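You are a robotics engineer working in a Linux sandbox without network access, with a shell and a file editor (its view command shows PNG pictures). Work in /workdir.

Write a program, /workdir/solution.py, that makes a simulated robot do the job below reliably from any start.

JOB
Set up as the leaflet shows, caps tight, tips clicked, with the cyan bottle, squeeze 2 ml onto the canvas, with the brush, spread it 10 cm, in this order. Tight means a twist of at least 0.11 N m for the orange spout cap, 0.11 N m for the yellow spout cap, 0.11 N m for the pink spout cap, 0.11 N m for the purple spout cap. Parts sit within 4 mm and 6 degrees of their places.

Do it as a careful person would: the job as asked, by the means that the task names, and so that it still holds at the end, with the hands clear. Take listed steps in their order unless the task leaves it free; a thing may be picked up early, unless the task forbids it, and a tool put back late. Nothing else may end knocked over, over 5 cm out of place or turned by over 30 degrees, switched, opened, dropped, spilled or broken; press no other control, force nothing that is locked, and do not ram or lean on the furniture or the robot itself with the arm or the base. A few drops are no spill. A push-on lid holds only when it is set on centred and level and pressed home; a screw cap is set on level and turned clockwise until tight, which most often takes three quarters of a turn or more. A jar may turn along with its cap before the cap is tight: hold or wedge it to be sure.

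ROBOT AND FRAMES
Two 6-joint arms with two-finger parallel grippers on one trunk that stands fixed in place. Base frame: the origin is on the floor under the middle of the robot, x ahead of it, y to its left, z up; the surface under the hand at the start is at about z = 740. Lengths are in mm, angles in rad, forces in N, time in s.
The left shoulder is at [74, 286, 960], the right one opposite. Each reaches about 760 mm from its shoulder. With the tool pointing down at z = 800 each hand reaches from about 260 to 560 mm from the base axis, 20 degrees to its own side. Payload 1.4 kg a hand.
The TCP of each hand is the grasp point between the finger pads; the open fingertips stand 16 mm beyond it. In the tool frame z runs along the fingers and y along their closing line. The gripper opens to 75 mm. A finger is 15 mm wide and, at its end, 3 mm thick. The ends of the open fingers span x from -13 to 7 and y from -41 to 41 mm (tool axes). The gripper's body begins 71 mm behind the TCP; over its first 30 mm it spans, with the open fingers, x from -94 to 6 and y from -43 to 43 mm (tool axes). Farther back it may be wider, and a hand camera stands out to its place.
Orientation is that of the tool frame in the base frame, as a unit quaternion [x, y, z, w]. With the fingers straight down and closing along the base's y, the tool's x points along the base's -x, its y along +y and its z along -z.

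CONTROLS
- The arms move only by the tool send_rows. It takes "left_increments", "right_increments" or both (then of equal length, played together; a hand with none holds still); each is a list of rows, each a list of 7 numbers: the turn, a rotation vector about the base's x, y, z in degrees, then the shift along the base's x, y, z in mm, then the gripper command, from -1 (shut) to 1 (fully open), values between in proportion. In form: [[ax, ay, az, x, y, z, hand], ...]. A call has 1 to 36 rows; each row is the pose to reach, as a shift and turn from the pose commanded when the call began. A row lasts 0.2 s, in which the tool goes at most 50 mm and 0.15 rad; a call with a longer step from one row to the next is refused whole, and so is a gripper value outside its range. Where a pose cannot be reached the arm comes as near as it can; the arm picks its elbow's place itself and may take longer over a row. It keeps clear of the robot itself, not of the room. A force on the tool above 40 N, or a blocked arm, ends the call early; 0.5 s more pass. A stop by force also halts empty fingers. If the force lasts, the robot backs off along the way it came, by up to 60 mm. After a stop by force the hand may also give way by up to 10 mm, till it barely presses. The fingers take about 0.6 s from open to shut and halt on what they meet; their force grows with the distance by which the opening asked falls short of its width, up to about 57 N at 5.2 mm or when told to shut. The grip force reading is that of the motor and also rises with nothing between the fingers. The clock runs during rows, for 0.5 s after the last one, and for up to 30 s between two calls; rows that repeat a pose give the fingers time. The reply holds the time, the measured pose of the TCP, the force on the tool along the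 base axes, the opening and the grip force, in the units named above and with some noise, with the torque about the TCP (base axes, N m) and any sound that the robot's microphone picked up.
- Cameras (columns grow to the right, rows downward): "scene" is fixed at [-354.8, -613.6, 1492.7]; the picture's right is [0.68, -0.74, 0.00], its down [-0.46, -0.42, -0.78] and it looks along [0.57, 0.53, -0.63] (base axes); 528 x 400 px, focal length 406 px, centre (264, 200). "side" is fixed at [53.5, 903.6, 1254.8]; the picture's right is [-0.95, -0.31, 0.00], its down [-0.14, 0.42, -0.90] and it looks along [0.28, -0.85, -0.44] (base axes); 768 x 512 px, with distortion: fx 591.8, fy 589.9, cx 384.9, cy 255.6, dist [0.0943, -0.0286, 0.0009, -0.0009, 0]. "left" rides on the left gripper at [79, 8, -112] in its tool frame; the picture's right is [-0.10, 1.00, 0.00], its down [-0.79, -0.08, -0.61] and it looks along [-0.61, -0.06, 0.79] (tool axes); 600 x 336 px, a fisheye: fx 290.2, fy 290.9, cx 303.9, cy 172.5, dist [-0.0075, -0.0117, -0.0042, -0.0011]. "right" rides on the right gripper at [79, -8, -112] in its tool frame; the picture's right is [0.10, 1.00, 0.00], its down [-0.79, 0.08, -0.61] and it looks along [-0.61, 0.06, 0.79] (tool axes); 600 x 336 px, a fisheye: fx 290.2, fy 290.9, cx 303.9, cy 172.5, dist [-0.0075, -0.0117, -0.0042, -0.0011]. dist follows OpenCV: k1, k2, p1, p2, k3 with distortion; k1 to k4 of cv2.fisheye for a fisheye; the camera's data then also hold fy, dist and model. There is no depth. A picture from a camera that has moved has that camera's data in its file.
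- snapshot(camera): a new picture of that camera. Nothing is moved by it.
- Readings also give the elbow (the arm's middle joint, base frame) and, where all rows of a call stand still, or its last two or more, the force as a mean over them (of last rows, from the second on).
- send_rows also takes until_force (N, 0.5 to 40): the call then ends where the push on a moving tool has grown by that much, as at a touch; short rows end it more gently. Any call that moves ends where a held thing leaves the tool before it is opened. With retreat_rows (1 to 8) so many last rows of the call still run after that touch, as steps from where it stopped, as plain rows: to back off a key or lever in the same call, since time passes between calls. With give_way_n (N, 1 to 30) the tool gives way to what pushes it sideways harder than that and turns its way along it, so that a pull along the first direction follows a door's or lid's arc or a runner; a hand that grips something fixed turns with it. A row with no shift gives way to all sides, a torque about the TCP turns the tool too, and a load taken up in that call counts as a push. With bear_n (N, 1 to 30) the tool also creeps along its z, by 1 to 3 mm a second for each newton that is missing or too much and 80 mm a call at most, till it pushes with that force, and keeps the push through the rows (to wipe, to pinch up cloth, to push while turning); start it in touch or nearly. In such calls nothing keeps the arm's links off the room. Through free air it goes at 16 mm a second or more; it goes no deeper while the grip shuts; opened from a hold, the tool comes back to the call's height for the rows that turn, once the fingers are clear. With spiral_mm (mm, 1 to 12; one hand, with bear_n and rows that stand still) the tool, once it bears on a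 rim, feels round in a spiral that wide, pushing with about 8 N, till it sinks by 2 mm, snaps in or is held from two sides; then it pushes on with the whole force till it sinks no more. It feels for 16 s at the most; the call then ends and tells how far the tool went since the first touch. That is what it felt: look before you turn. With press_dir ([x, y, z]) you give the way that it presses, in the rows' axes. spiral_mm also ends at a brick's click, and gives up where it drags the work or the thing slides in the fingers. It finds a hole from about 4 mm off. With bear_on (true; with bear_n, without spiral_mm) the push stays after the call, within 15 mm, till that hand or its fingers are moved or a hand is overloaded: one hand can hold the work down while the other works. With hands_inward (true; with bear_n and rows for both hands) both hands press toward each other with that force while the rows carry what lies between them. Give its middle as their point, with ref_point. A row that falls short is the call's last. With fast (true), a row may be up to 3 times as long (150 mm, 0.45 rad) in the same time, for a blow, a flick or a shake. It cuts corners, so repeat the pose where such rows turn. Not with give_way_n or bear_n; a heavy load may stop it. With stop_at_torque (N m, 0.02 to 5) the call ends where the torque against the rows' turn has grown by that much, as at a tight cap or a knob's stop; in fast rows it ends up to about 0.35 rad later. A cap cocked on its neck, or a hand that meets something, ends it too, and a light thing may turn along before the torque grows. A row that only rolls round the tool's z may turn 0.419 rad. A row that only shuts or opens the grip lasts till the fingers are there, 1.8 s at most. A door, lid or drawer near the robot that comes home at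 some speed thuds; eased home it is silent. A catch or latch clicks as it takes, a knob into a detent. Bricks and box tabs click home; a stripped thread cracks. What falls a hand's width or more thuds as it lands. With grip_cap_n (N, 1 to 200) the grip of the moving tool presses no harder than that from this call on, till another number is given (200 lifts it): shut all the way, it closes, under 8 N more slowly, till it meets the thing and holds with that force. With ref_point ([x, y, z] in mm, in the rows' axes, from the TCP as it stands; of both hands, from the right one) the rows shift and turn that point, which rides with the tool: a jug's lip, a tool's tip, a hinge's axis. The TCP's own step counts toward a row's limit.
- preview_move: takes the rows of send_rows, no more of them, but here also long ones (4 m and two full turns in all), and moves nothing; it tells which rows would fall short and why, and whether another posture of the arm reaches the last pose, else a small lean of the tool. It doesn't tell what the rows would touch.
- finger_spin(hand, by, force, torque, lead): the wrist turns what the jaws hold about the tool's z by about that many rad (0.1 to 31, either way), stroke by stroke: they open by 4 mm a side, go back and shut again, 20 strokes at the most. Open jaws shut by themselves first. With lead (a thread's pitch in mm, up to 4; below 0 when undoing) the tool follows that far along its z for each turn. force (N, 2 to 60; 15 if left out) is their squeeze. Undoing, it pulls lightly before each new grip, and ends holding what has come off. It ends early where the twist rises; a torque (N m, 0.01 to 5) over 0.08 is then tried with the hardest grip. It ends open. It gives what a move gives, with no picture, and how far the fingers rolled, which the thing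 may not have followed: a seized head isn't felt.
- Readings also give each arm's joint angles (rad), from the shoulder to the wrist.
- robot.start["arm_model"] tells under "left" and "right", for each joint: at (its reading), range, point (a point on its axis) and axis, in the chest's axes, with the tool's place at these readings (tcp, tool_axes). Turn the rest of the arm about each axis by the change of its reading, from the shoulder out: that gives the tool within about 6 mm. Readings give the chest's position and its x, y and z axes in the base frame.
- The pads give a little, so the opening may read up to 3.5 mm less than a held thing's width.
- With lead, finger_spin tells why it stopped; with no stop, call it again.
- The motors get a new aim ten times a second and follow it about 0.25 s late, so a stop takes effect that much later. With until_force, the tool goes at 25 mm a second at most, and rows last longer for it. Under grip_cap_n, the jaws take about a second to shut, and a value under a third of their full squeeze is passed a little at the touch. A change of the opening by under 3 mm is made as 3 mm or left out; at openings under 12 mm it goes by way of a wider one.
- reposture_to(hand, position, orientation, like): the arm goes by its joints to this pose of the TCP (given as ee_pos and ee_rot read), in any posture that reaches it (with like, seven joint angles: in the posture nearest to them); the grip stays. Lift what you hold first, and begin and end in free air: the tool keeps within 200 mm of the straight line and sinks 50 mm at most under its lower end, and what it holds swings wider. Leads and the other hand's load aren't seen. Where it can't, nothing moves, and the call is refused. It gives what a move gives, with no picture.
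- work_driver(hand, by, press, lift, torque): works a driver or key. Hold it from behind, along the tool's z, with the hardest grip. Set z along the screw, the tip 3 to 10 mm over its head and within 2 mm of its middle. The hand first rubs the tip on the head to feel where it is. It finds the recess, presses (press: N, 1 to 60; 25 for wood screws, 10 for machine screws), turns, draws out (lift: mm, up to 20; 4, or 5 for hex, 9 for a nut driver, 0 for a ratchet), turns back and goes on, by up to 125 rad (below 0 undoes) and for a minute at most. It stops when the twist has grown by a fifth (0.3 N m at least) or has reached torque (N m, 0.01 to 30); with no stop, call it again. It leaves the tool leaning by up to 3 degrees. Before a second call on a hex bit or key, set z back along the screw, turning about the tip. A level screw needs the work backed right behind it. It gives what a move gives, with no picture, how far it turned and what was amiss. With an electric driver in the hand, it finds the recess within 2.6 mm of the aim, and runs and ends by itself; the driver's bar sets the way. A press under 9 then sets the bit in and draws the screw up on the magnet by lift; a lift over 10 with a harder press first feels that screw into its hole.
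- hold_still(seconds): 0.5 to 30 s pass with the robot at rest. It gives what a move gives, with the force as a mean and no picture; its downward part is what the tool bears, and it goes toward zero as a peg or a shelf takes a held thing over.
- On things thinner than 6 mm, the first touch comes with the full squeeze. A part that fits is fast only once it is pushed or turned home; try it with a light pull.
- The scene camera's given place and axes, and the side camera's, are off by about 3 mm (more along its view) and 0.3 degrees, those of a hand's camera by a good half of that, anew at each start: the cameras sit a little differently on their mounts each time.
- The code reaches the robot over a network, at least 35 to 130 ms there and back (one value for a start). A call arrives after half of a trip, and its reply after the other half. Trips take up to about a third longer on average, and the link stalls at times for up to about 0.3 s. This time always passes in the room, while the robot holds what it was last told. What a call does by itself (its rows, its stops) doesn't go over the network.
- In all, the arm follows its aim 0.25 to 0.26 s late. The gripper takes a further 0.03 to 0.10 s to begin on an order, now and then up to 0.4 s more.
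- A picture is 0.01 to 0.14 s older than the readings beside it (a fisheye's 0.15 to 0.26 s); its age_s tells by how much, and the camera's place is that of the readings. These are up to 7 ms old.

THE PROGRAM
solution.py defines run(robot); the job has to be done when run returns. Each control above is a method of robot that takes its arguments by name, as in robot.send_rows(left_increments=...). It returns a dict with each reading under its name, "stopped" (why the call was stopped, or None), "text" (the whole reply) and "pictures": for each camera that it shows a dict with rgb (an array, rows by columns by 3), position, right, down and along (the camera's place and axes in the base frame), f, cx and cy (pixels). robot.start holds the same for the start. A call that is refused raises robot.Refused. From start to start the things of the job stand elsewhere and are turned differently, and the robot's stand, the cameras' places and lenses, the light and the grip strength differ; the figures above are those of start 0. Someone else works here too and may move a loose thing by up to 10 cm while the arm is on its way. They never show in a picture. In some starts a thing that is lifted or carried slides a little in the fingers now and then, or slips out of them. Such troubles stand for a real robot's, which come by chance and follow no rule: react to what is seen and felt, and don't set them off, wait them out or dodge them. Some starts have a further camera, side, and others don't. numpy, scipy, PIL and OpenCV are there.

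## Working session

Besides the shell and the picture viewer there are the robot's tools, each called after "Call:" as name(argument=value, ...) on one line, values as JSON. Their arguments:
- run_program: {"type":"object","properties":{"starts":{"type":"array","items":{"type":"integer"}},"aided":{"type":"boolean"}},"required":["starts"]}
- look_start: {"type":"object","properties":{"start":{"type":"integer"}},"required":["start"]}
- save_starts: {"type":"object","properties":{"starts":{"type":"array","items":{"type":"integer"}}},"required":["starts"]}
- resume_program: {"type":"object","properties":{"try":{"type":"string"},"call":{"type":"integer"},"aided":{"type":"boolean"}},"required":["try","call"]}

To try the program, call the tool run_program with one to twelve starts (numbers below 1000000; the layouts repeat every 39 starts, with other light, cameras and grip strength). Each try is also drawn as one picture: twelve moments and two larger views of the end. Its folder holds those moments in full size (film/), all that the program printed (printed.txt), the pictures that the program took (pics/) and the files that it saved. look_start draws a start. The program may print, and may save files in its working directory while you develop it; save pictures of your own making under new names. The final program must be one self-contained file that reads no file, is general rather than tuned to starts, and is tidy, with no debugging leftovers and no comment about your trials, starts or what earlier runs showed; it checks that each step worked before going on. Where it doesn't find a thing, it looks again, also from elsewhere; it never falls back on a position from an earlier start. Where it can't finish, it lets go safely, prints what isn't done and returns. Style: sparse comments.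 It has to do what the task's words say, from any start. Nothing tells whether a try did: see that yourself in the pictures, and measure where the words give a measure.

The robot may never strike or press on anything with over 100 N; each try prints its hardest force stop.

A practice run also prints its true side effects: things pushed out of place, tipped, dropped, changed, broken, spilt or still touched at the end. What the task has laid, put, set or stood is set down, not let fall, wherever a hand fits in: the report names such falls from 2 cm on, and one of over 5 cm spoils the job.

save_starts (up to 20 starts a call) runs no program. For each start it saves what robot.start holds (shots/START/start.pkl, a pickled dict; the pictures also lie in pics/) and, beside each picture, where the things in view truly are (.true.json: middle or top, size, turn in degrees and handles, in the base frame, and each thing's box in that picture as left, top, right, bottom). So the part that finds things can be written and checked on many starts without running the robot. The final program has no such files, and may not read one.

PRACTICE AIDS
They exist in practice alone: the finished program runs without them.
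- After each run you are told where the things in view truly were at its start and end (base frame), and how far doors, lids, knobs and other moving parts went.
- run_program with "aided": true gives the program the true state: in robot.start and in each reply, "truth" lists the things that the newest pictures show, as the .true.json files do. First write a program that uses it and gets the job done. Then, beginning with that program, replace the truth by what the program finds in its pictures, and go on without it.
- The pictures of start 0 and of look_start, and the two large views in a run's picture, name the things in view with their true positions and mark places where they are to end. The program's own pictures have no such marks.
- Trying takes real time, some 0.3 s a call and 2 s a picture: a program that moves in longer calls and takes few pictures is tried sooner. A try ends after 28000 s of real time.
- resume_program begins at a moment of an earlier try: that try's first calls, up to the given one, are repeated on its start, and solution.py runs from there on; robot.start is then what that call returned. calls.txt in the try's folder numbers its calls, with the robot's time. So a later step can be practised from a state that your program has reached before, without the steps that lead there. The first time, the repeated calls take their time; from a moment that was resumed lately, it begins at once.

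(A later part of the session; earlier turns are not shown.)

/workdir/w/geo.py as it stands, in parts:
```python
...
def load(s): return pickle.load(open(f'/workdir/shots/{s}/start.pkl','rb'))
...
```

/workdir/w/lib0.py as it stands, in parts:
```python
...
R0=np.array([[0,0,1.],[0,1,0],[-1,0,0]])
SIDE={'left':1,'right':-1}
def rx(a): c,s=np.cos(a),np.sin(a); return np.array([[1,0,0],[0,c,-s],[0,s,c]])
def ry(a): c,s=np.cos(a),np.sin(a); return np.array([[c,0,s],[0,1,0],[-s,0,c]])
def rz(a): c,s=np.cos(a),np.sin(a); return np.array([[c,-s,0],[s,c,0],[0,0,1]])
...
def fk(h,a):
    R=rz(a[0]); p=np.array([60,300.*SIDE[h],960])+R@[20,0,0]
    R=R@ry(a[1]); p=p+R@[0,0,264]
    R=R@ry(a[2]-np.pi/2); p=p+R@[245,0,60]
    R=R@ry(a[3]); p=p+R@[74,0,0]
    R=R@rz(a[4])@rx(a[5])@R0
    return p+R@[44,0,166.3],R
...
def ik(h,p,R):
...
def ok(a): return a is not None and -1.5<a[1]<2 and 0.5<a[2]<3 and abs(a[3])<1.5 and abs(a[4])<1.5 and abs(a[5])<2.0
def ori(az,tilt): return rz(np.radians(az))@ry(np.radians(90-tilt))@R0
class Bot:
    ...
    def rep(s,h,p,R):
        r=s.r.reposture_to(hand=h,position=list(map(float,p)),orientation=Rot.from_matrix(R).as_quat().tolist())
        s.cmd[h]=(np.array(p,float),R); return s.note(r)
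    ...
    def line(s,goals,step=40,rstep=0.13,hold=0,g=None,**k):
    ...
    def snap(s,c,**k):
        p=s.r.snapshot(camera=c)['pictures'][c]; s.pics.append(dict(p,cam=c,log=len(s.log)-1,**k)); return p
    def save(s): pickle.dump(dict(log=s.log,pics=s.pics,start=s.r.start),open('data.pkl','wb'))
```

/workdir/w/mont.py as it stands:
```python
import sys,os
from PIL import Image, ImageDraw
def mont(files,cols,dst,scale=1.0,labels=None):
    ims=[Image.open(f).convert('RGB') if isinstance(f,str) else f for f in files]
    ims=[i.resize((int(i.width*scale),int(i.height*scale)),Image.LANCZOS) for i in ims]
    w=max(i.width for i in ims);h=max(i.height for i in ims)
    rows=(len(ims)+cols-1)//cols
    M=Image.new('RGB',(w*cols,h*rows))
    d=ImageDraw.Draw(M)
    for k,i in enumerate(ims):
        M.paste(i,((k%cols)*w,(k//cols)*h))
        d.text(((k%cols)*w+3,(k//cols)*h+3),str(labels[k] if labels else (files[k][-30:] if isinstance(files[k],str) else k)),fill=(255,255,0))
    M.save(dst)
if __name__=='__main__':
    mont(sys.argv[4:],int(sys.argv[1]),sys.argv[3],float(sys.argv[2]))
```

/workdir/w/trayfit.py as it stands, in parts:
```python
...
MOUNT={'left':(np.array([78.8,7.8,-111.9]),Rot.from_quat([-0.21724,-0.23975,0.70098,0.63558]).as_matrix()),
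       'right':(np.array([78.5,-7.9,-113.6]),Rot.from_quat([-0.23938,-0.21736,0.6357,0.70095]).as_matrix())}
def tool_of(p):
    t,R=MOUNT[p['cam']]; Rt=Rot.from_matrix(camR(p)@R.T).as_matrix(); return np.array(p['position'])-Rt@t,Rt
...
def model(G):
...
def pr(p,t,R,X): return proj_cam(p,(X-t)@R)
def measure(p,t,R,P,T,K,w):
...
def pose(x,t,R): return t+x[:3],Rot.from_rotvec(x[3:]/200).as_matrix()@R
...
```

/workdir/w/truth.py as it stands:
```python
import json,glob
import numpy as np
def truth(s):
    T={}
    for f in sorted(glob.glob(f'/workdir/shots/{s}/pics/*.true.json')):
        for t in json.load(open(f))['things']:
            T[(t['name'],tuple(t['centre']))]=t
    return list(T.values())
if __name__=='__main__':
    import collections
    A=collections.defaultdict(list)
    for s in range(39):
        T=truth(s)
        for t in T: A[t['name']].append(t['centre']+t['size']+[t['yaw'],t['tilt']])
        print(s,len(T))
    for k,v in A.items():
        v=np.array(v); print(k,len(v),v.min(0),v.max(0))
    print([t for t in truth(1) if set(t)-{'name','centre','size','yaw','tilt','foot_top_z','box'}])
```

```bash
cd /workdir/w; cat > errfit.py <<'E'
from trayfit import *
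np.set_printoptions(precision=2,suppress=True,linewidth=170)
G,pics=pickle.load(open('/workdir/w/fit1.pkl','rb'))
def grav(a):
    # torque about each joint, N m (rough masses)
    R=rz(a[0]); p=R@[20,0,0]; ax=[];pt=[];ms=[]
    ax.append(R[:,1]);pt.append(p); R=R@ry(a[1]); ms.append((1.4,p+R@[0,0,132])); p=p+R@[0,0,264]
    ax.append(R[:,1]);pt.append(p); R=R@ry(a[2]-np.pi/2); ms.append((0.98,p+R@[122,0,54])); p=p+R@[245,0,60]
    ax.append(R[:,1]);pt.append(p); R=R@ry(a[3]); ms.append((0.47,p+R@[55,0,55*0])); p=p+R@[74,0,0]
    ax.append(R[:,2]);pt.append(p); R=R@rz(a[4]); ms.append((0.4,p+R@[0,0,0]))
    ax.append(R[:,0]);pt.append(p); R=R@rx(a[5])@R0; ms.append((0.7,p+R@[5,0,80]))
    return np.array([0]+[sum(np.cross(c-pt[j],[0,0,-9.81e-3*m])@ax[j] for m,c in ms[j:]) for j in range(5)])
for p in pics:
    h=p['cam']; p['a']=ik(h,*tool_of(p)); p['g']=grav(p['a'])
    a,b=p['prev']['cmd'][h],p['L']['cmd'][h]
    mid=(b[0]+(a[0]-b[0])*0.1,Rot.from_rotvec(Rot.from_matrix(a[1]@b[1].T).as_rotvec()*0.1).as_matrix()@b[1])
    p['dir']=np.sign(ik(h,*b)-ik(h,*mid))
    p['lag']=ik(h,*b)-p['a']
    P=model(G)[0]+[*p['c'],0]; uv,n,ok=measure(p,p['t'],p['R'],P,*model(G)[1:],2)
    f=lambda x:(pr(p,*pose(x,p['t'],p['R']),P[ok])*n[ok]).sum(1)
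    J=np.array([(f(e*0.01)-f(e*0))*100 for e in np.eye(6)]).T; p['W']=np.linalg.cholesky(J.T@J/len(J)).T
def pred(p,x,use):
    h=p['cam']; a=p['a']+np.radians(x[:6]+use[0]*x[6:12]*p['g']+use[1]*x[12:18]*p['dir']+use[2]*x[24:30]*np.tanh(p['g']/0.05)+use[3]*x[33:39]*p['a'])
    t,R=fk(h,a); m,Rm=MOUNT[h]
    return t+R@(m+x[18:21])+x[30:33],R@Rot.from_rotvec(np.radians(x[21:24])).as_matrix()@Rm
def err(p,x,use):
    t,R=pred(p,x,use); return np.r_[t-p['t'],Rot.from_matrix(R@p['R'].T).as_rotvec()*200]
sd=np.r_[[3]*6,[.5]*6,[.5]*6,[1.5]*3,[.2]*3,[.5]*6,[5]*3,[1]*6]
if __name__=='__main__':
 for use in [(0,0,0,0),(1,0,0,0),(0,1,0,0),(1,1,0,0),(1,1,1,0),(1,1,1,1)]:
  print(use)
  for s in range(3):
    for h in SIDE:
        S=[p for p in pics if p['s']==s and p['cam']==h]
        o=least_squares(lambda x:np.r_[np.concatenate([p['W']@err(p,x,use)/0.2 for p in S]),x/sd],np.zeros(39),loss='soft_l1',f_scale=2); x=o.x
        E=np.array([err(p,x,use) for p in S]); px=np.sqrt(np.mean([((p['W']@e)**2).sum() for p,e in zip(S,E)]))
        print(s,h[0],len(S),'px %.2f'%px,E.std(0),*(('\n   off',x[:6],'c',x[6:12],'b',x[12:18],'\n   m',x[18:24],'gs',x[24:30],'T',x[30:33]) if use==(1,1,1,0) else ()))
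E
python3 errfit.py | sed 's/  */ /g'
```

```text
(0, 0, 0, 0)
0 l 12 px 0.60 [1.34 1.17 1.41 0.7 0.76 0.42]
0 r 15 px 0.55 [0.88 0.93 0.78 0.32 0.44 0.33]
1 l 14 px 0.37 [1.02 1.09 0.73 0.55 0.57 0.31]
1 r 15 px 0.71 [1.11 1.2 1.71 0.74 0.34 0.47]
2 l 14 px 0.56 [1.1 0.99 0.83 0.58 0.52 0.36]
2 r 13 px 0.73 [1.1 1.02 1.27 0.4 0.62 0.59]
(1, 0, 0, 0)
0 l 12 px 0.48 [0.81 1.02 1.55 0.31 0.41 0.4 ]
0 r 15 px 0.44 [0.89 1.1 0.56 0.56 0.37 0.34]
1 l 14 px 0.28 [0.79 0.96 0.48 0.38 0.42 0.3 ]
1 r 15 px 0.65 [1.09 1.62 1.65 0.91 0.75 0.47]
2 l 14 px 0.43 [0.64 1.13 0.92 0.55 0.24 0.4 ]
2 r 13 px 0.67 [0.92 0.96 0.95 0.56 0.49 0.58]
(0, 1, 0, 0)
0 l 12 px 0.46 [1.06 1.23 1.5 0.77 0.63 0.47]
0 r 15 px 0.38 [0.69 0.61 0.81 0.31 0.37 0.41]
1 l 14 px 0.22 [0.67 0.83 0.69 0.39 0.43 0.31]
1 r 15 px 0.51 [0.84 0.86 1.67 0.78 0.4 0.39]
2 l 14 px 0.46 [0.72 0.67 0.79 0.39 0.38 0.28]
2 r 13 px 0.60 [0.81 0.78 1.22 0.48 0.49 0.5 ]
(1, 1, 0, 0)
0 l 12 px 0.37 [0.78 0.87 1.58 0.4 0.47 0.31]
0 r 15 px 0.30 [0.81 0.88 0.6 0.5 0.29 0.37]
1 l 14 px 0.15 [0.61 0.7 0.54 0.35 0.37 0.27]
1 r 15 px 0.49 [1.12 1.3 1.61 0.88 0.66 0.39]
2 l 14 px 0.31 [0.44 0.74 0.97 0.5 0.23 0.29]
2 r 13 px 0.57 [0.83 0.57 0.96 0.52 0.42 0.49]
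(1, 1, 1, 0)
0 l 12 px 0.31 [0.67 0.81 1.48 0.33 0.5 0.31] 
 off [ 0.22 -0.58 -0.66 2.67 -0.26 -1.03] c [ 0. 0.06 0.16 0.18 0.18 -0. ] b [-0.09 -0.04 -0.1 -0.09 0.02 0.09] 
 m [-0.34 -0.1 0.14 -0.28 -0.22 -0. ] gs [-0. -0.02 -0.02 0.15 0.19 -0.01] T [14.02 0.07 -9.72]
0 r 15 px 0.27 [0.76 0.83 0.52 0.47 0.28 0.4 ] 
 off [ 0.44 -0.86 0.65 0.67 -1.46 -1.98] c [-0. 0.08 0.03 0.08 -0.22 -0. ] b [-0.09 -0.02 0.01 0.01 -0.03 -0.08] 
 m [-0.58 0.88 1.21 -0.34 -0.34 -0.04] gs [-0. -0.02 0.02 0.05 0.15 -0.01] T [ 8.15 2.78 -7.42]
1 l 14 px 0.14 [0.56 0.72 0.52 0.36 0.36 0.25] 
 off [-0.51 -0.31 0.09 -2. 1.17 -3.16] c [-0. 0.04 -0.07 0.31 0.18 -0. ] b [-0.08 0. -0.02 -0.02 -0.02 -0.02] 
 m [ 0.61 0.31 -0.61 -0.08 -0.21 -0.02] gs [ 0. -0.01 0. 0.06 0.05 -0. ] T [-7.89 1.72 -5.1 ]
1 r 15 px 0.46 [1.05 1.38 1.64 0.89 0.76 0.4 ] 
 off [ 0.02 -0.94 1.1 -0.5 1.35 -2.48] c [ 0. 0.07 -0.04 0.3 0.26 -0. ] b [-0.13 0.02 0.03 -0.02 -0.03 -0.13] 
 m [ 1.69 1.84 -1.34 -0.03 -0.34 -0.07] gs [ 0. -0.03 0.03 0.13 0.15 -0.01] T [ 7.04 -3.85 -3.83]
2 l 14 px 0.26 [0.32 0.92 0.94 0.57 0.31 0.31] 
 off [-0.16 -0.71 -0.56 -0.25 0.27 -3.87] c [-0. 0.05 0.16 0.49 0.1 -0. ] b [-0.08 0.05 0.01 0.03 -0.04 0.02] 
 m [ 2.88 1.83 -1.26 -0.14 -0.29 -0.07] gs [-0. -0.02 -0.02 0.12 0.19 -0.01] T [ 2.3 3.81 -4.56]
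2 r 13 px 0.53 [0.83 0.52 0.92 0.47 0.38 0.5 ] 
 off [ 0.27 -0.07 0.69 0.51 -0.55 -0.85] c [ 0. 0.05 0. 0.21 0.15 -0. ] b [-0.09 0.04 0.06 0.01 -0.1 -0.06] 
 m [-0.75 3.66 0.72 -0.05 -0.45 -0.09] gs [ 0. -0. 0.02 -0.07 0.16 -0.01] T [ 7.93 -2.92 -5.25]
(1, 1, 1, 1)
0 l 12 px 0.29 [0.75 0.74 1.57 0.35 0.57 0.27]
0 r 15 px 0.26 [0.81 0.78 0.56 0.48 0.28 0.38]
1 l 14 px 0.14 [0.63 0.79 0.47 0.35 0.38 0.27]
1 r 15 px 0.43 [1.23 1.3 1.6 0.86 0.78 0.36]
2 l 14 px 0.25 [0.37 0.76 0.91 0.53 0.29 0.25]
2 r 13 px 0.44 [0.96 1.15 1.41 0.41 0.33 0.55]
```

```bash
cd /workdir; cat > w/exp2.py <<'E'
def run(robot):
    b=Bot(robot)
    def go(h,p,az,tilt,g=1,snap=True):
        R=ori(az,tilt); a=ik(h,np.array(p,float),R)
        if not ok(a): print('no',h,p,az,tilt,a); return
        b.line({h:(np.array(p,float),R)},hold=2,g=g)
        if snap: b.snap(h)
    try:
        b.rep('left',[330,300,1000],ori(0,0)); b.rep('right',[330,-330,1000],ori(0,0))
        L='left';R='right'
        go(L,[400,150,900],-40,-10); go(L,[470,180,880],-30,10); go(L,[500,140,860],-30,30);go(L,[480,60,830],-30,30);go(L,[560,100,900],-30,35)
        go(L,[330,100,850],-40,-20);go(L,[260,100,800],-60,0);go(L,[330,200,900],0,0)
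        go(L,[300,280,860],0,-20);go(L,[270,290,850],-30,10);go(L,[330,340,860],0,30);go(L,[420,340,870],0,45);go(L,[400,340,900],0,45)
        go(L,[330,300,1000],0,0)
        go(R,[330,-200,960],30,0); go(R,[250,-90,900],40,0); go(R,[235,-105,820],40,-15); go(R,[215,-125,800],60,20);go(R,[225,-190,790],60,10)
        go(R,[250,-60,800],50,30);go(R,[250,-60,950],50,10); go(R,[330,-280,960],0,0);go(R,[340,-280,950],20,30); go(R,[420,-250,950],20,30)
        go(R,[430,-340,940],0,-10);go(R,[480,-380,900],-20,20);go(R,[540,-370,830],-20,20);go(R,[540,-370,960],-20,20)
        go(R,[330,-330,1000],0,0)
        b.snap('scene'); b.snap('side')
    finally:
        b.save()
E
cat w/lib0.py w/exp2.py > solution.py
```

```text
(no output)
```

Call:
run_program(starts=[0])

```text
start 0: the program ran to its end; ended at 60 s after 60 calls; force stops 0; side effects: none; picture: runs/005_start0/film.png
truly, at the start (base frame, mm): stool riser middle [231.0, 431.0, 770.0], turned -58.0 degrees; stool riser middle [282.0, 268.0, 770.0], turned -108.0 degrees; stool riser middle [311.0, 349.0, 770.0], turned 72.0 degrees; stool riser middle [321.0, 455.0, 770.0], turned 154.0 degrees; canvas middle [460.0, 335.0, 799.0], turned -90.0 degrees; short orange bottle middle [313.0, -545.0, 795.0], turned -40.0 degrees; short yellow bottle middle [398.0, -519.0, 795.0], turned -51.0 degrees; short pink bottle middle [431.0, -245.0, 795.0], turned 34.0 degrees; short purple bottle middle [326.0, -455.0, 795.0], turned -96.0 degrees; small drip cup middle [424.0, -338.0, 770.0], turned 16.0 degrees; orange spout cap middle [219.0, -121.0, 760.0], turned 81.0 degrees; orange spout tip middle [492.0, -219.0, 749.0], turned 100.0 degrees; yellow spout cap middle [542.0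, -370.0, 760.0], turned 168.0 degrees; yellow spout tip middle [536.0, -257.0, 749.0], turned 67.0 degrees; pink spout cap middle [241.0, -281.0, 760.0], turned 160.0 degrees; pink spout tip middle [220.0, -212.0, 749.0], turned -64.0 degrees
truly, at the end (base frame, mm): stool riser middle [231.0, 431.0, 770.0], turned -58.0 degrees; stool riser middle [282.0, 268.0, 770.0], turned -108.0 degrees; stool riser middle [311.0, 349.0, 770.0], turned 72.0 degrees; stool riser middle [321.0, 455.0, 770.0], turned 154.0 degrees; canvas middle [460.0, 335.0, 799.0], turned -90.0 degrees; short orange bottle middle [313.0, -545.0, 795.0], turned -40.0 degrees; short yellow bottle middle [398.0, -519.0, 795.0], turned -51.0 degrees; short pink bottle middle [431.0, -245.0, 795.0], turned 34.0 degrees; short purple bottle middle [326.0, -455.0, 795.0], turned -96.0 degrees; small drip cup middle [424.0, -338.0, 770.0], turned 16.0 degrees; orange spout cap middle [219.0, -121.0, 760.0], turned 81.0 degrees; orange spout tip middle [492.0, -219.0, 749.0], turned 100.0 degrees; yellow spout cap middle [542.0, -370.0, 760.0], turned 168.0 degrees; yellow spout tip middle [536.0, -257.0, 749.0], turned 67.0 degrees; pink spout cap middle [241.0, -281.0, 760.0], turned 160.0 degrees; pink spout tip middle [220.0, -212.0, 749.0], turned -64.0 degrees
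no right [430, -340, 940] 0 -10 [-0.09020942  0.77890895  0.94817447  1.58834672 -0.0156441  -0.08884619]
```

```bash
cd /workdir; python3 - <<'E'
import sys; sys.path.insert(0,'w')
from lib0 import *
from mont import mont
from PIL import Image
D=pickle.load(open('runs/005_start0/data.pkl','rb'))
idx=[2,3,6,8,9,10,11,16,17,18,19,21,22,23,24]
mont([Image.fromarray(np.clip(D['pics'][i]['rgb'][::-1,::-1]*1.25,0,255).astype(np.uint8)) for i in idx],3,'w/a.png',1.08,labels=idx)
E
```

```text
(no output)
```

View /workdir/w/a.png

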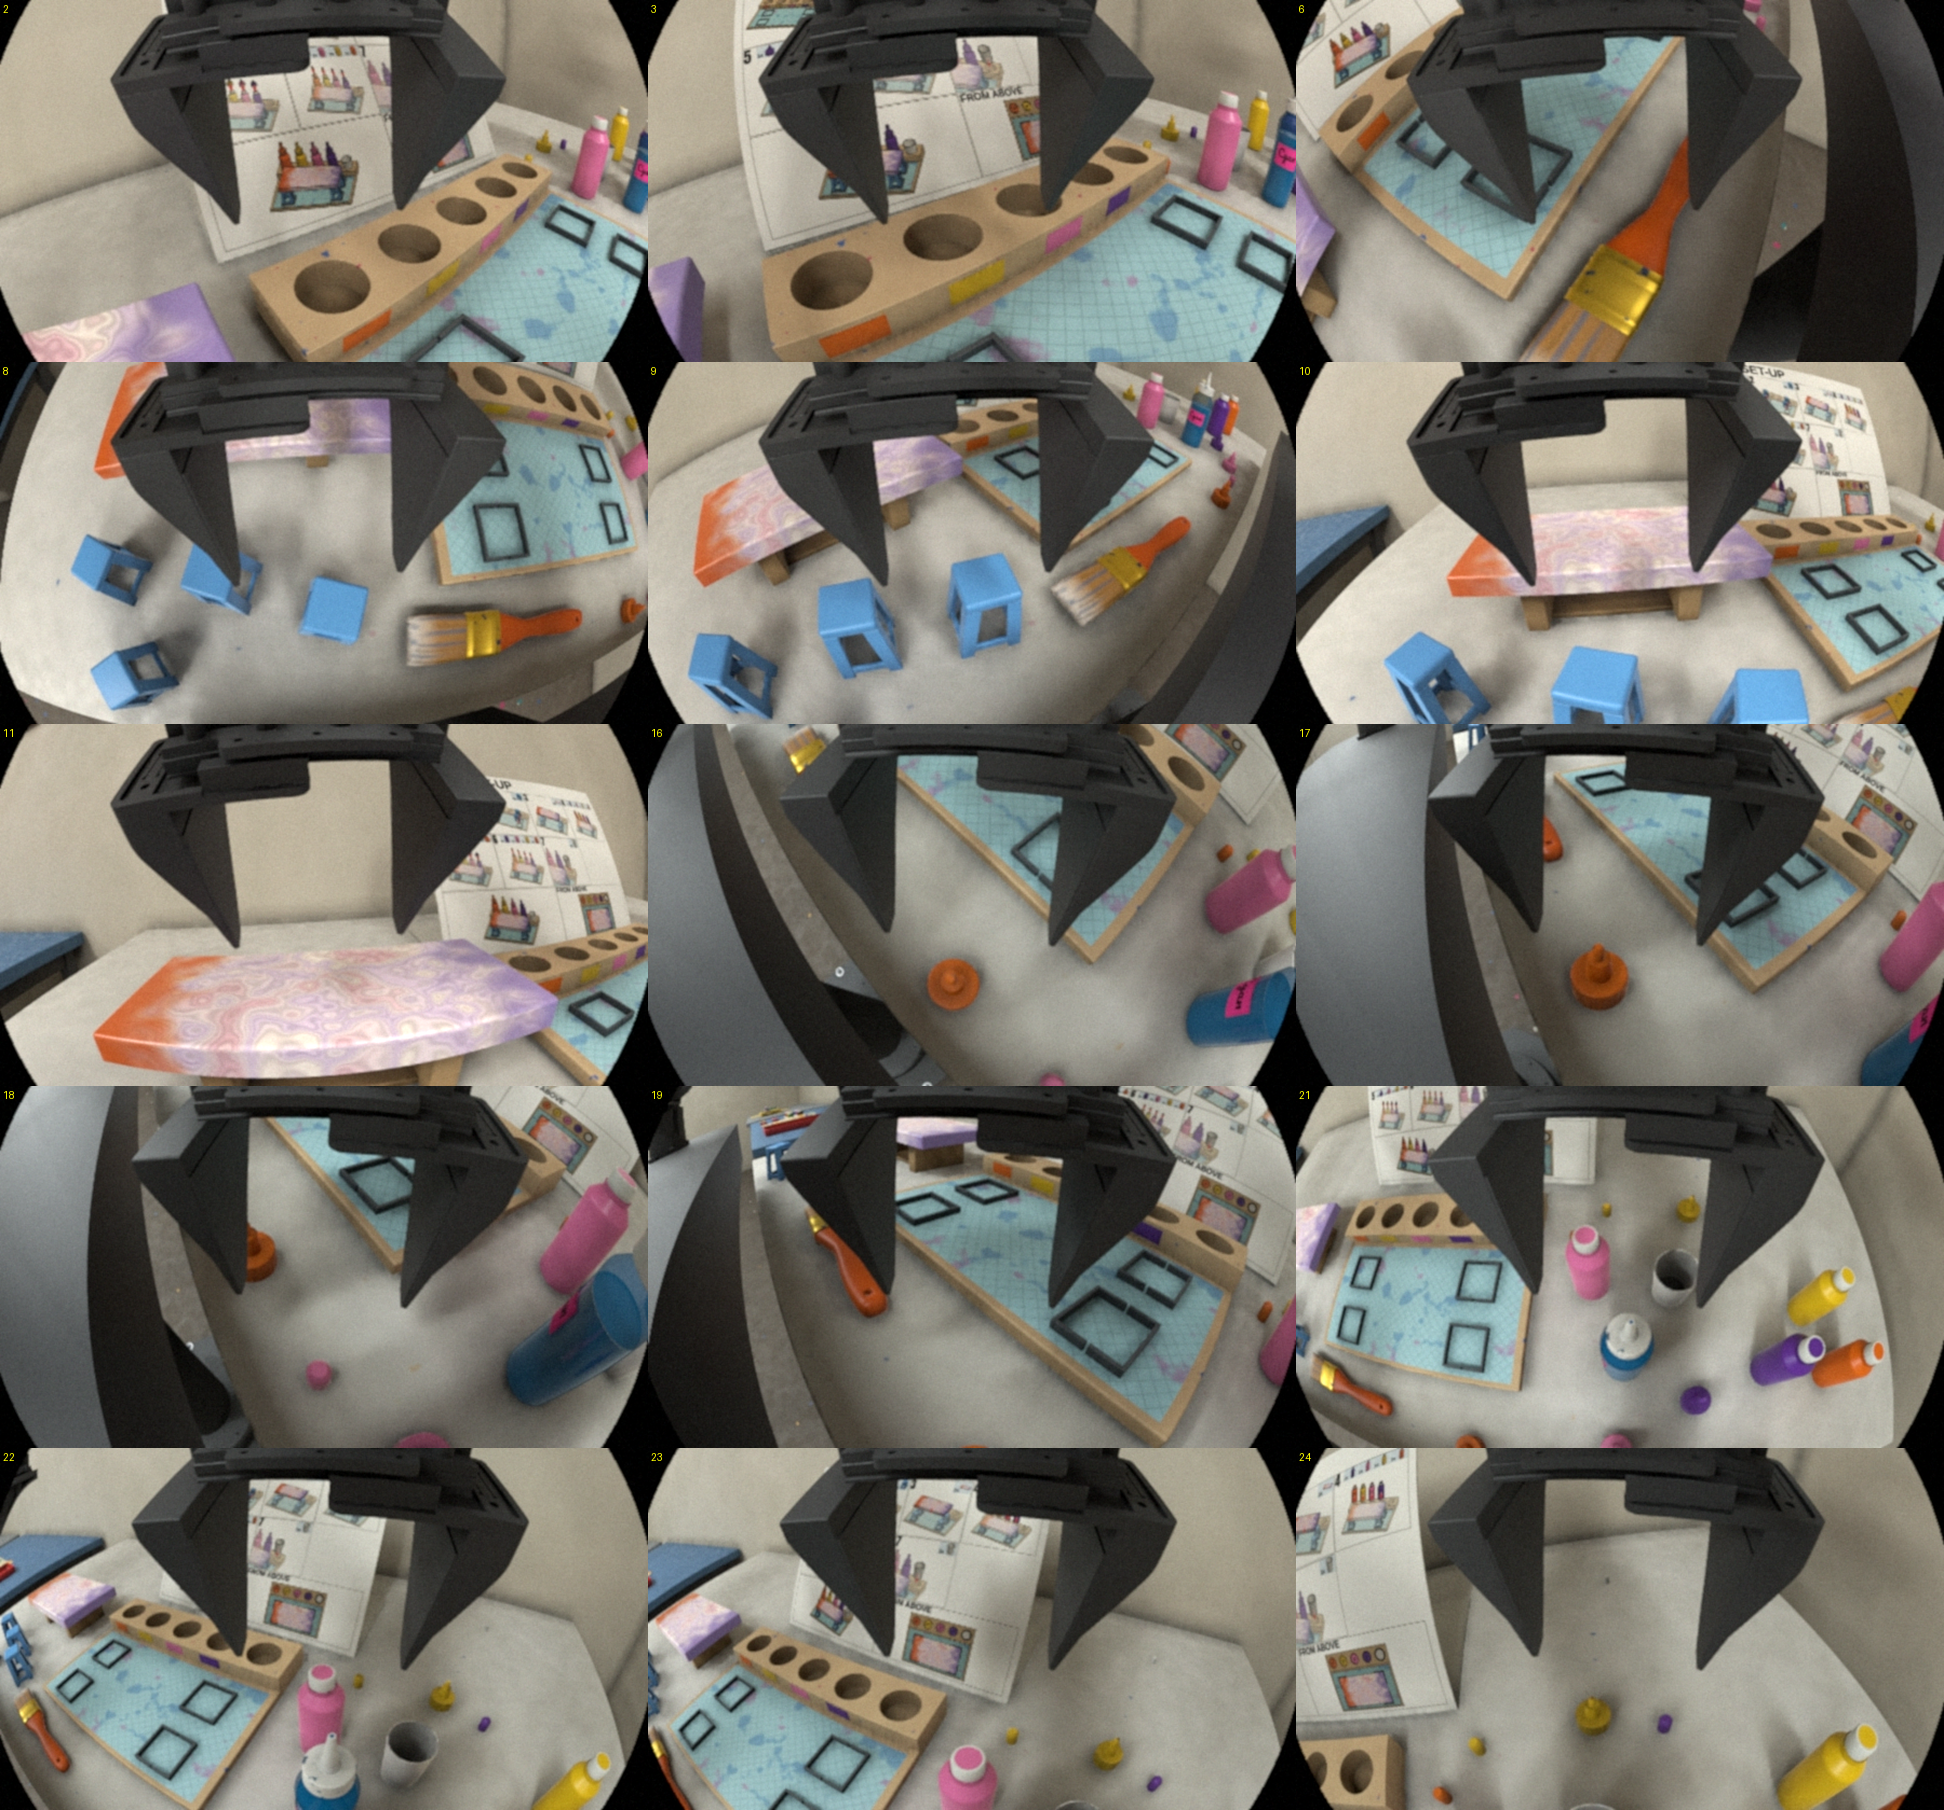

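```bash
mkdir -p /workdir/w/src; cd /workdir/w; cat > src/a_base.py <<'E'
"""Sets up the pour kit as its leaflet shows, squeezes cyan paint onto the canvas and brushes it out.

Lengths are in mm and angles in rad; poses are 4 x 4 matrices in the robot's base frame.
"""
import cv2
import numpy as np
from scipy import ndimage
from scipy.spatial.transform import Rotation

cv2.setNumThreads(1)
DEG = np.pi / 180

# The kit. Places on the tray are given from the middle of its four frames, x toward the rack.
TABLE = 740.0
MAT = TABLE + 12.0
RACK_TOP = MAT + 24.0
FRAMES = [(42.0, -105.0), (42.0, 105.0), (-42.0, -105.0), (-42.0, 105.0)]
HOLES = [(129.6, y) for y in (136.0, 68.0, 0.0, -68.0, -136.0)]
COLOURS = ["orange", "yellow", "pink", "purple"]


class Failed(Exception):
    """A step did not work; the message says how."""


# ---------------------------------------------------------------- geometry

def shift(x, y=0.0, z=0.0):
    x, y, z = np.broadcast_arrays(x, y, z)
    pose = np.tile(np.eye(4), x.shape + (1, 1))
    pose[..., 0, 3], pose[..., 1, 3], pose[..., 2, 3] = x, y, z
    return pose


def turn(axis, angle):
    i, j = {"x": (1, 2), "y": (2, 0), "z": (0, 1)}[axis]
    pose = np.tile(np.eye(4), np.shape(angle) + (1, 1))
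    pose[..., i, i] = pose[..., j, j] = np.cos(angle)
    pose[..., j, i], pose[..., i, j] = np.sin(angle), -np.sin(angle)
    return pose


def rigid(position, rotation):
    pose = shift(*np.moveaxis(np.asarray(position, float), -1, 0))
    pose[..., :3, :3] = rotation
    return pose


def inverse(pose):
    back = np.swapaxes(pose[..., :3, :3], -1, -2)
    return rigid(-(back @ pose[..., :3, 3:])[..., 0], back)


def apply(pose, points):
    return np.asarray(points, float) @ np.swapaxes(pose[..., :3, :3], -1, -2) + pose[..., None, :3, 3]


def nudged(pose, step):
    """Shifts a pose by step[:3] and turns it about its own origin by step[3:], both in the outer axes."""
    step = np.asarray(step, float)
    spin = Rotation.from_rotvec(step[..., 3:].reshape(-1, 3)).as_matrix().reshape(step.shape[:-1] + (3, 3))
    return rigid(pose[..., :3, 3] + step[..., :3], spin @ pose[..., :3, :3])


def difference(a, b):
    """The step that takes pose b to pose a."""
    spin = a[..., :3, :3] @ np.swapaxes(b[..., :3, :3], -1, -2)
    vector = Rotation.from_matrix(spin.reshape(-1, 3, 3)).as_rotvec().reshape(spin.shape[:-1])
    return np.concatenate([a[..., :3, 3] - b[..., :3, 3], vector], -1)


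def norm(vector):
    return np.linalg.norm(vector, axis=-1)


def wrap(angle, period=2 * np.pi):
    return (angle + period / 2) % period - period / 2


def heading(pose):
    return np.arctan2(pose[..., 1, 0], pose[..., 0, 0])


def lean(pose):
    return np.arccos(np.clip(pose[..., 2, 2], -1, 1))


def spread(shifts, turns):
    """A covariance for a pose step."""
    return np.diag(np.r_[np.broadcast_to(shifts, 3), np.broadcast_to(turns, 3) * DEG] ** 2)


def grid(*axes):
    return np.stack([a.ravel() for a in np.meshgrid(*axes, indexing="ij")], -1).astype(float)


def hand_pose(position, azimuth, tilt):
    """The fingers close level and point toward the azimuth, tilted up from straight down."""
    position = np.moveaxis(np.asarray(position, float), -1, 0)
    return shift(*position) @ turn("z", azimuth) @ turn("y", np.pi - np.asarray(tilt))


# ---------------------------------------------------------------- the arms' geometry and its errors

JOINT_LOW = np.array([-1.3, -1.45, 0.5, -1.5, -1.45, -2.02])
JOINT_HIGH = np.array([1.3, 1.98, 2.98, 1.5, 1.45, 2.02])
FLANGE = turn("y", np.pi / 2) @ shift(44.0, 0.0, 166.3)
UPPER_ARM, FOREARM, FOREARM_BEND = 264.0, np.hypot(245.0, 60.0), np.arctan2(60.0, 245.0)


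def links(q):
    """Frames of shoulder, elbow, wrist pitch, wrist yaw and tool, from the arm's foot."""
    shoulder = turn("z", q[..., 0]) @ shift(20.0)
    elbow = shoulder @ turn("y", q[..., 1]) @ shift(0.0, 0.0, UPPER_ARM)
    pitch = elbow @ turn("y", q[..., 2] - np.pi / 2) @ shift(245.0, 0.0, 60.0)
    yaw = pitch @ turn("y", q[..., 3]) @ shift(74.0)
    return shoulder, elbow, pitch, yaw, yaw @ turn("z", q[..., 4]) @ turn("x", q[..., 5]) @ FLANGE


def solve_joints(pose):
    """Joint angles for a tool pose given from the arm's foot; an arm that is too short comes out stretched."""
    wrist = pose @ inverse(FLANGE)
    x, y, z = np.moveaxis(wrist[..., :3, 3], -1, 0)
    azimuth = np.arctan2(y, x)
    m = turn("z", -azimuth) @ wrist
    pitch = np.arctan2(-m[..., 2, 0], m[..., 0, 0])
    out, up = np.hypot(x, y) - 20.0 - 74.0 * np.cos(pitch), z + 74.0 * np.sin(pitch)
    bend = np.arccos(np.clip((out ** 2 + up ** 2 - UPPER_ARM ** 2 - FOREARM ** 2) / (2 * UPPER_ARM * FOREARM), -1, 1))
    shoulder = np.arctan2(out, up) - np.arctan2(FOREARM * np.sin(bend), UPPER_ARM + FOREARM * np.cos(bend))
    elbow = bend + FOREARM_BEND
    return np.stack([azimuth, shoulder, elbow, wrap(pitch + np.pi / 2 - shoulder - elbow),
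                     np.arcsin(np.clip(m[..., 1, 0], -1, 1)), np.arctan2(-m[..., 1, 2], m[..., 1, 1])], -1)


def joint_room(q):
    return np.minimum(q - JOINT_LOW, JOINT_HIGH - q).min(-1)


def gravity_load(q):
    """Rough torque of the arm's own weight on each joint, in N m."""
    shoulder, elbow, pitch, yaw, tool = links(q)
    at = [frame[..., :3, 3] for frame in (shoulder, elbow, pitch, yaw)]
    hand = (tool @ shift(-39.0, 0.0, -86.0))[..., :3, 3]
    masses = [(1.4, (at[0] + at[1]) / 2), (1.0, (at[1] + at[2]) / 2), (0.9, at[3]), (0.7, hand)]
    axes = [shoulder[..., :3, 1]] * 3 + [yaw[..., :3, 2], tool[..., :3, 2]]
    load = [np.zeros(q.shape[:-1])]
    for k, axis in enumerate(axes):
        j = min(k, 3)
        moment = sum(mass * (place - at[j]) for mass, place in masses[j:])
        load.append(9.81e-3 * (moment[..., 0] * axis[..., 1] - moment[..., 1] * axis[..., 0]))
    return np.stack(load, -1)


class Calibration:
    """Where a hand truly is for given motor angles, learnt from pictures of the tray.

    The parameters are the joints' offsets, their sag under load, their play, and a shift of the arm's foot.
    """
    GUESS = np.r_[np.zeros(6), np.array([0, 0.05, 0.05, 0.3, 0.2, 0.1]) * DEG, np.array([0.09, 0, 0, 0, 0, 0.05]) * DEG,
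                  np.zeros(3)]
    DOUBT = np.r_[np.array([1.5, 1.5, 2, 2.5, 2, 3]) * DEG, np.array([0.001, 0.05, 0.08, 0.2, 0.2, 0.2]) * DEG,
                  np.full(6, 0.04 * DEG), np.full(3, 10.0)]
    JITTER = np.array([0.07, 0.05, 0.06, 0.1, 0.1, 0.12]) * DEG

    def __init__(self, foot, mount):
        self.foot, self.mount = foot, mount
        self.x, self.covariance = self.GUESS.copy(), np.diag(self.DOUBT ** 2)
        self.samples = []

    @staticmethod
    def joint_error(x, load, drift):
        return x[..., :6] + x[..., 6:12] * load - x[..., 12:18] * drift

    def tool(self, q, drift=0.0, trim=0.0, x=None):
        x = self.x if x is None else x
        pose = self.foot @ links(q + self.joint_error(x, gravity_load(q), drift) + trim)[-1]
        pose[..., :3, 3] += x[..., 18:]
        return pose

    def motors(self, pose, drift=0.0, trim=0.0):
        true = solve_joints(inverse(self.foot) @ shift(*-self.x[18:]) @ pose)
        return true - self.joint_error(self.x, gravity_load(true - self.x[:6]), drift) - trim

    def camera(self, q, drift):
        """The camera's expected pose, its derivatives by the parameters and by the joints, and its jitter."""
        steps = np.vstack([np.zeros(len(self.x)), np.diag(self.DOUBT * 1e-3)])
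        poses = self.tool(np.tile(q, (len(steps), 1)), drift, x=self.x + steps) @ self.mount
        slope = (difference(poses[1:], poses[0]) / (self.DOUBT[:, None] * 1e-3)).T
        jitter = slope[:, :6] @ np.diag(self.JITTER ** 2) @ slope[:, :6].T + spread(0.3, 0.04)
        return poses[0], slope, jitter

    def expect(self, q, drift):
        pose, slope, jitter = self.camera(q, drift)
        return pose, slope @ self.covariance @ slope.T + jitter

    def learn(self, q, drift, pose, information, pull):
        """Adds a sighting (cost gradient `pull` and curvature `information` at `pose`) and solves again."""
        self.samples.append([q, drift, pose, information, pull, None])
        for _ in range(3 if len(self.samples) < 8 else 1):
            curvature = np.diag(self.DOUBT ** -2)
            total = curvature @ self.GUESS
            for sample in self.samples:
                if sample[5] is None or len(self.samples) < 8:
                    expected, slope, jitter = self.camera(*sample[:2])
                    soften = np.linalg.inv(np.eye(6) + sample[3] @ jitter)
                    aim = soften @ (sample[3] @ (difference(sample[2], expected) + slope @ self.x) - sample[4])
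                    sample[5] = slope.T @ soften @ sample[3] @ slope, slope.T @ aim
                curvature, total = curvature + sample[5][0], total + sample[5][1]
            self.covariance = np.linalg.inv(curvature)
            self.x = self.covariance @ total

    def trim(self, q, drift, pose):
        """The joints' passing error that explains a measured camera pose."""
        expected, slope, jitter = self.camera(q, drift)
        return self.JITTER ** 2 * (slope[:, :6].T @ np.linalg.solve(jitter, difference(pose, expected)))
E
cat > colors.py <<'E'
import sys; sys.path.insert(0,'/workdir/w')
from geo import *
from truth import truth
import numpy as np
np.set_printoptions(precision=2,suppress=True,linewidth=170)
for run in ('004_start0','004_start1','004_start2'):
    D=pickle.load(open(f'/workdir/runs/{run}/data.pkl','rb'))
    for h in ('left','right'):
        out=[]
        for p in D['pics']:
            if p['cam']!=h: continue
            I=p['rgb'].astype(float); out.append(np.r_[np.median(I[305:330,230:400].reshape(-1,3),0),np.percentile(I.mean(2),90)])
        out=np.array(out); print(run,h,'grip',out[:,1].astype(int),'\n p90',out[:,3].astype(int),'\n r/g',(out[:,0]/out[:,1]).std().round(3),(out[:,2]/out[:,1]).std().round(3))
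E
python3 colors.py; python3 - <<'E'
import sys; sys.path.insert(0,'/workdir/w')
from mont import mont
import json
from PIL import Image
mont([f'/workdir/shots/{s}/pics/000_right.png' for s in range(13,39)]+[f'/workdir/shots/{s}/pics/000_left.png' for s in (18,25,26,31)],6,'/workdir/w/a.png',0.53,labels=list(range(13,39))+[18,25,26,31])
E
```

```text
004_start0 left grip [42 46 44 32 35 45 37 40 46 37 39 32 37 43 40 42 48] 
 p90 [153 156 152 173 167 149 193 163 153 158 154 159 165 149 167 155 170] 
 r/g 0.01 0.015
004_start0 right grip [30 30 27 35 33 31 41 27 28 31 20 37 29 47 33 44 34] 
 p90 [137 132 141 144 140 140 149 144 136 149 142 136 142 147 162 138 145] 
 r/g 0.019 0.028
004_start1 left grip [57 63 51 46 46 61 41 52 61 53 53 45 49 57 57 56 56] 
 p90 [206 222 189 219 211 214 207 194 197 196 217 201 199 198 210 207 206] 
 r/g 0.016 0.01
004_start1 right grip [50 53 46 53 50 51 66 59 50 48 40 59 52 55 48 63 33] 
 p90 [192 196 194 189 181 186 225 197 189 181 194 193 197 194 206 189 189] 
 r/g 0.014 0.009
004_start2 left grip [63 57 59 40 47 63 45 62 72 55 55 44 57 60 62 58 61] 
 p90 [206 212 217 203 204 214 213 228 218 213 202 202 224 215 223 216 236] 
 r/g 0.017 0.017
004_start2 right grip [38 37 34 41 47 41 49 29 39 35 19 56 35 56 40 58 45] 
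 p90 [201 192 203 194 202 205 200 183 203 198 188 225 197 191 216 190 191] 
 r/g 0.034 0.03
```

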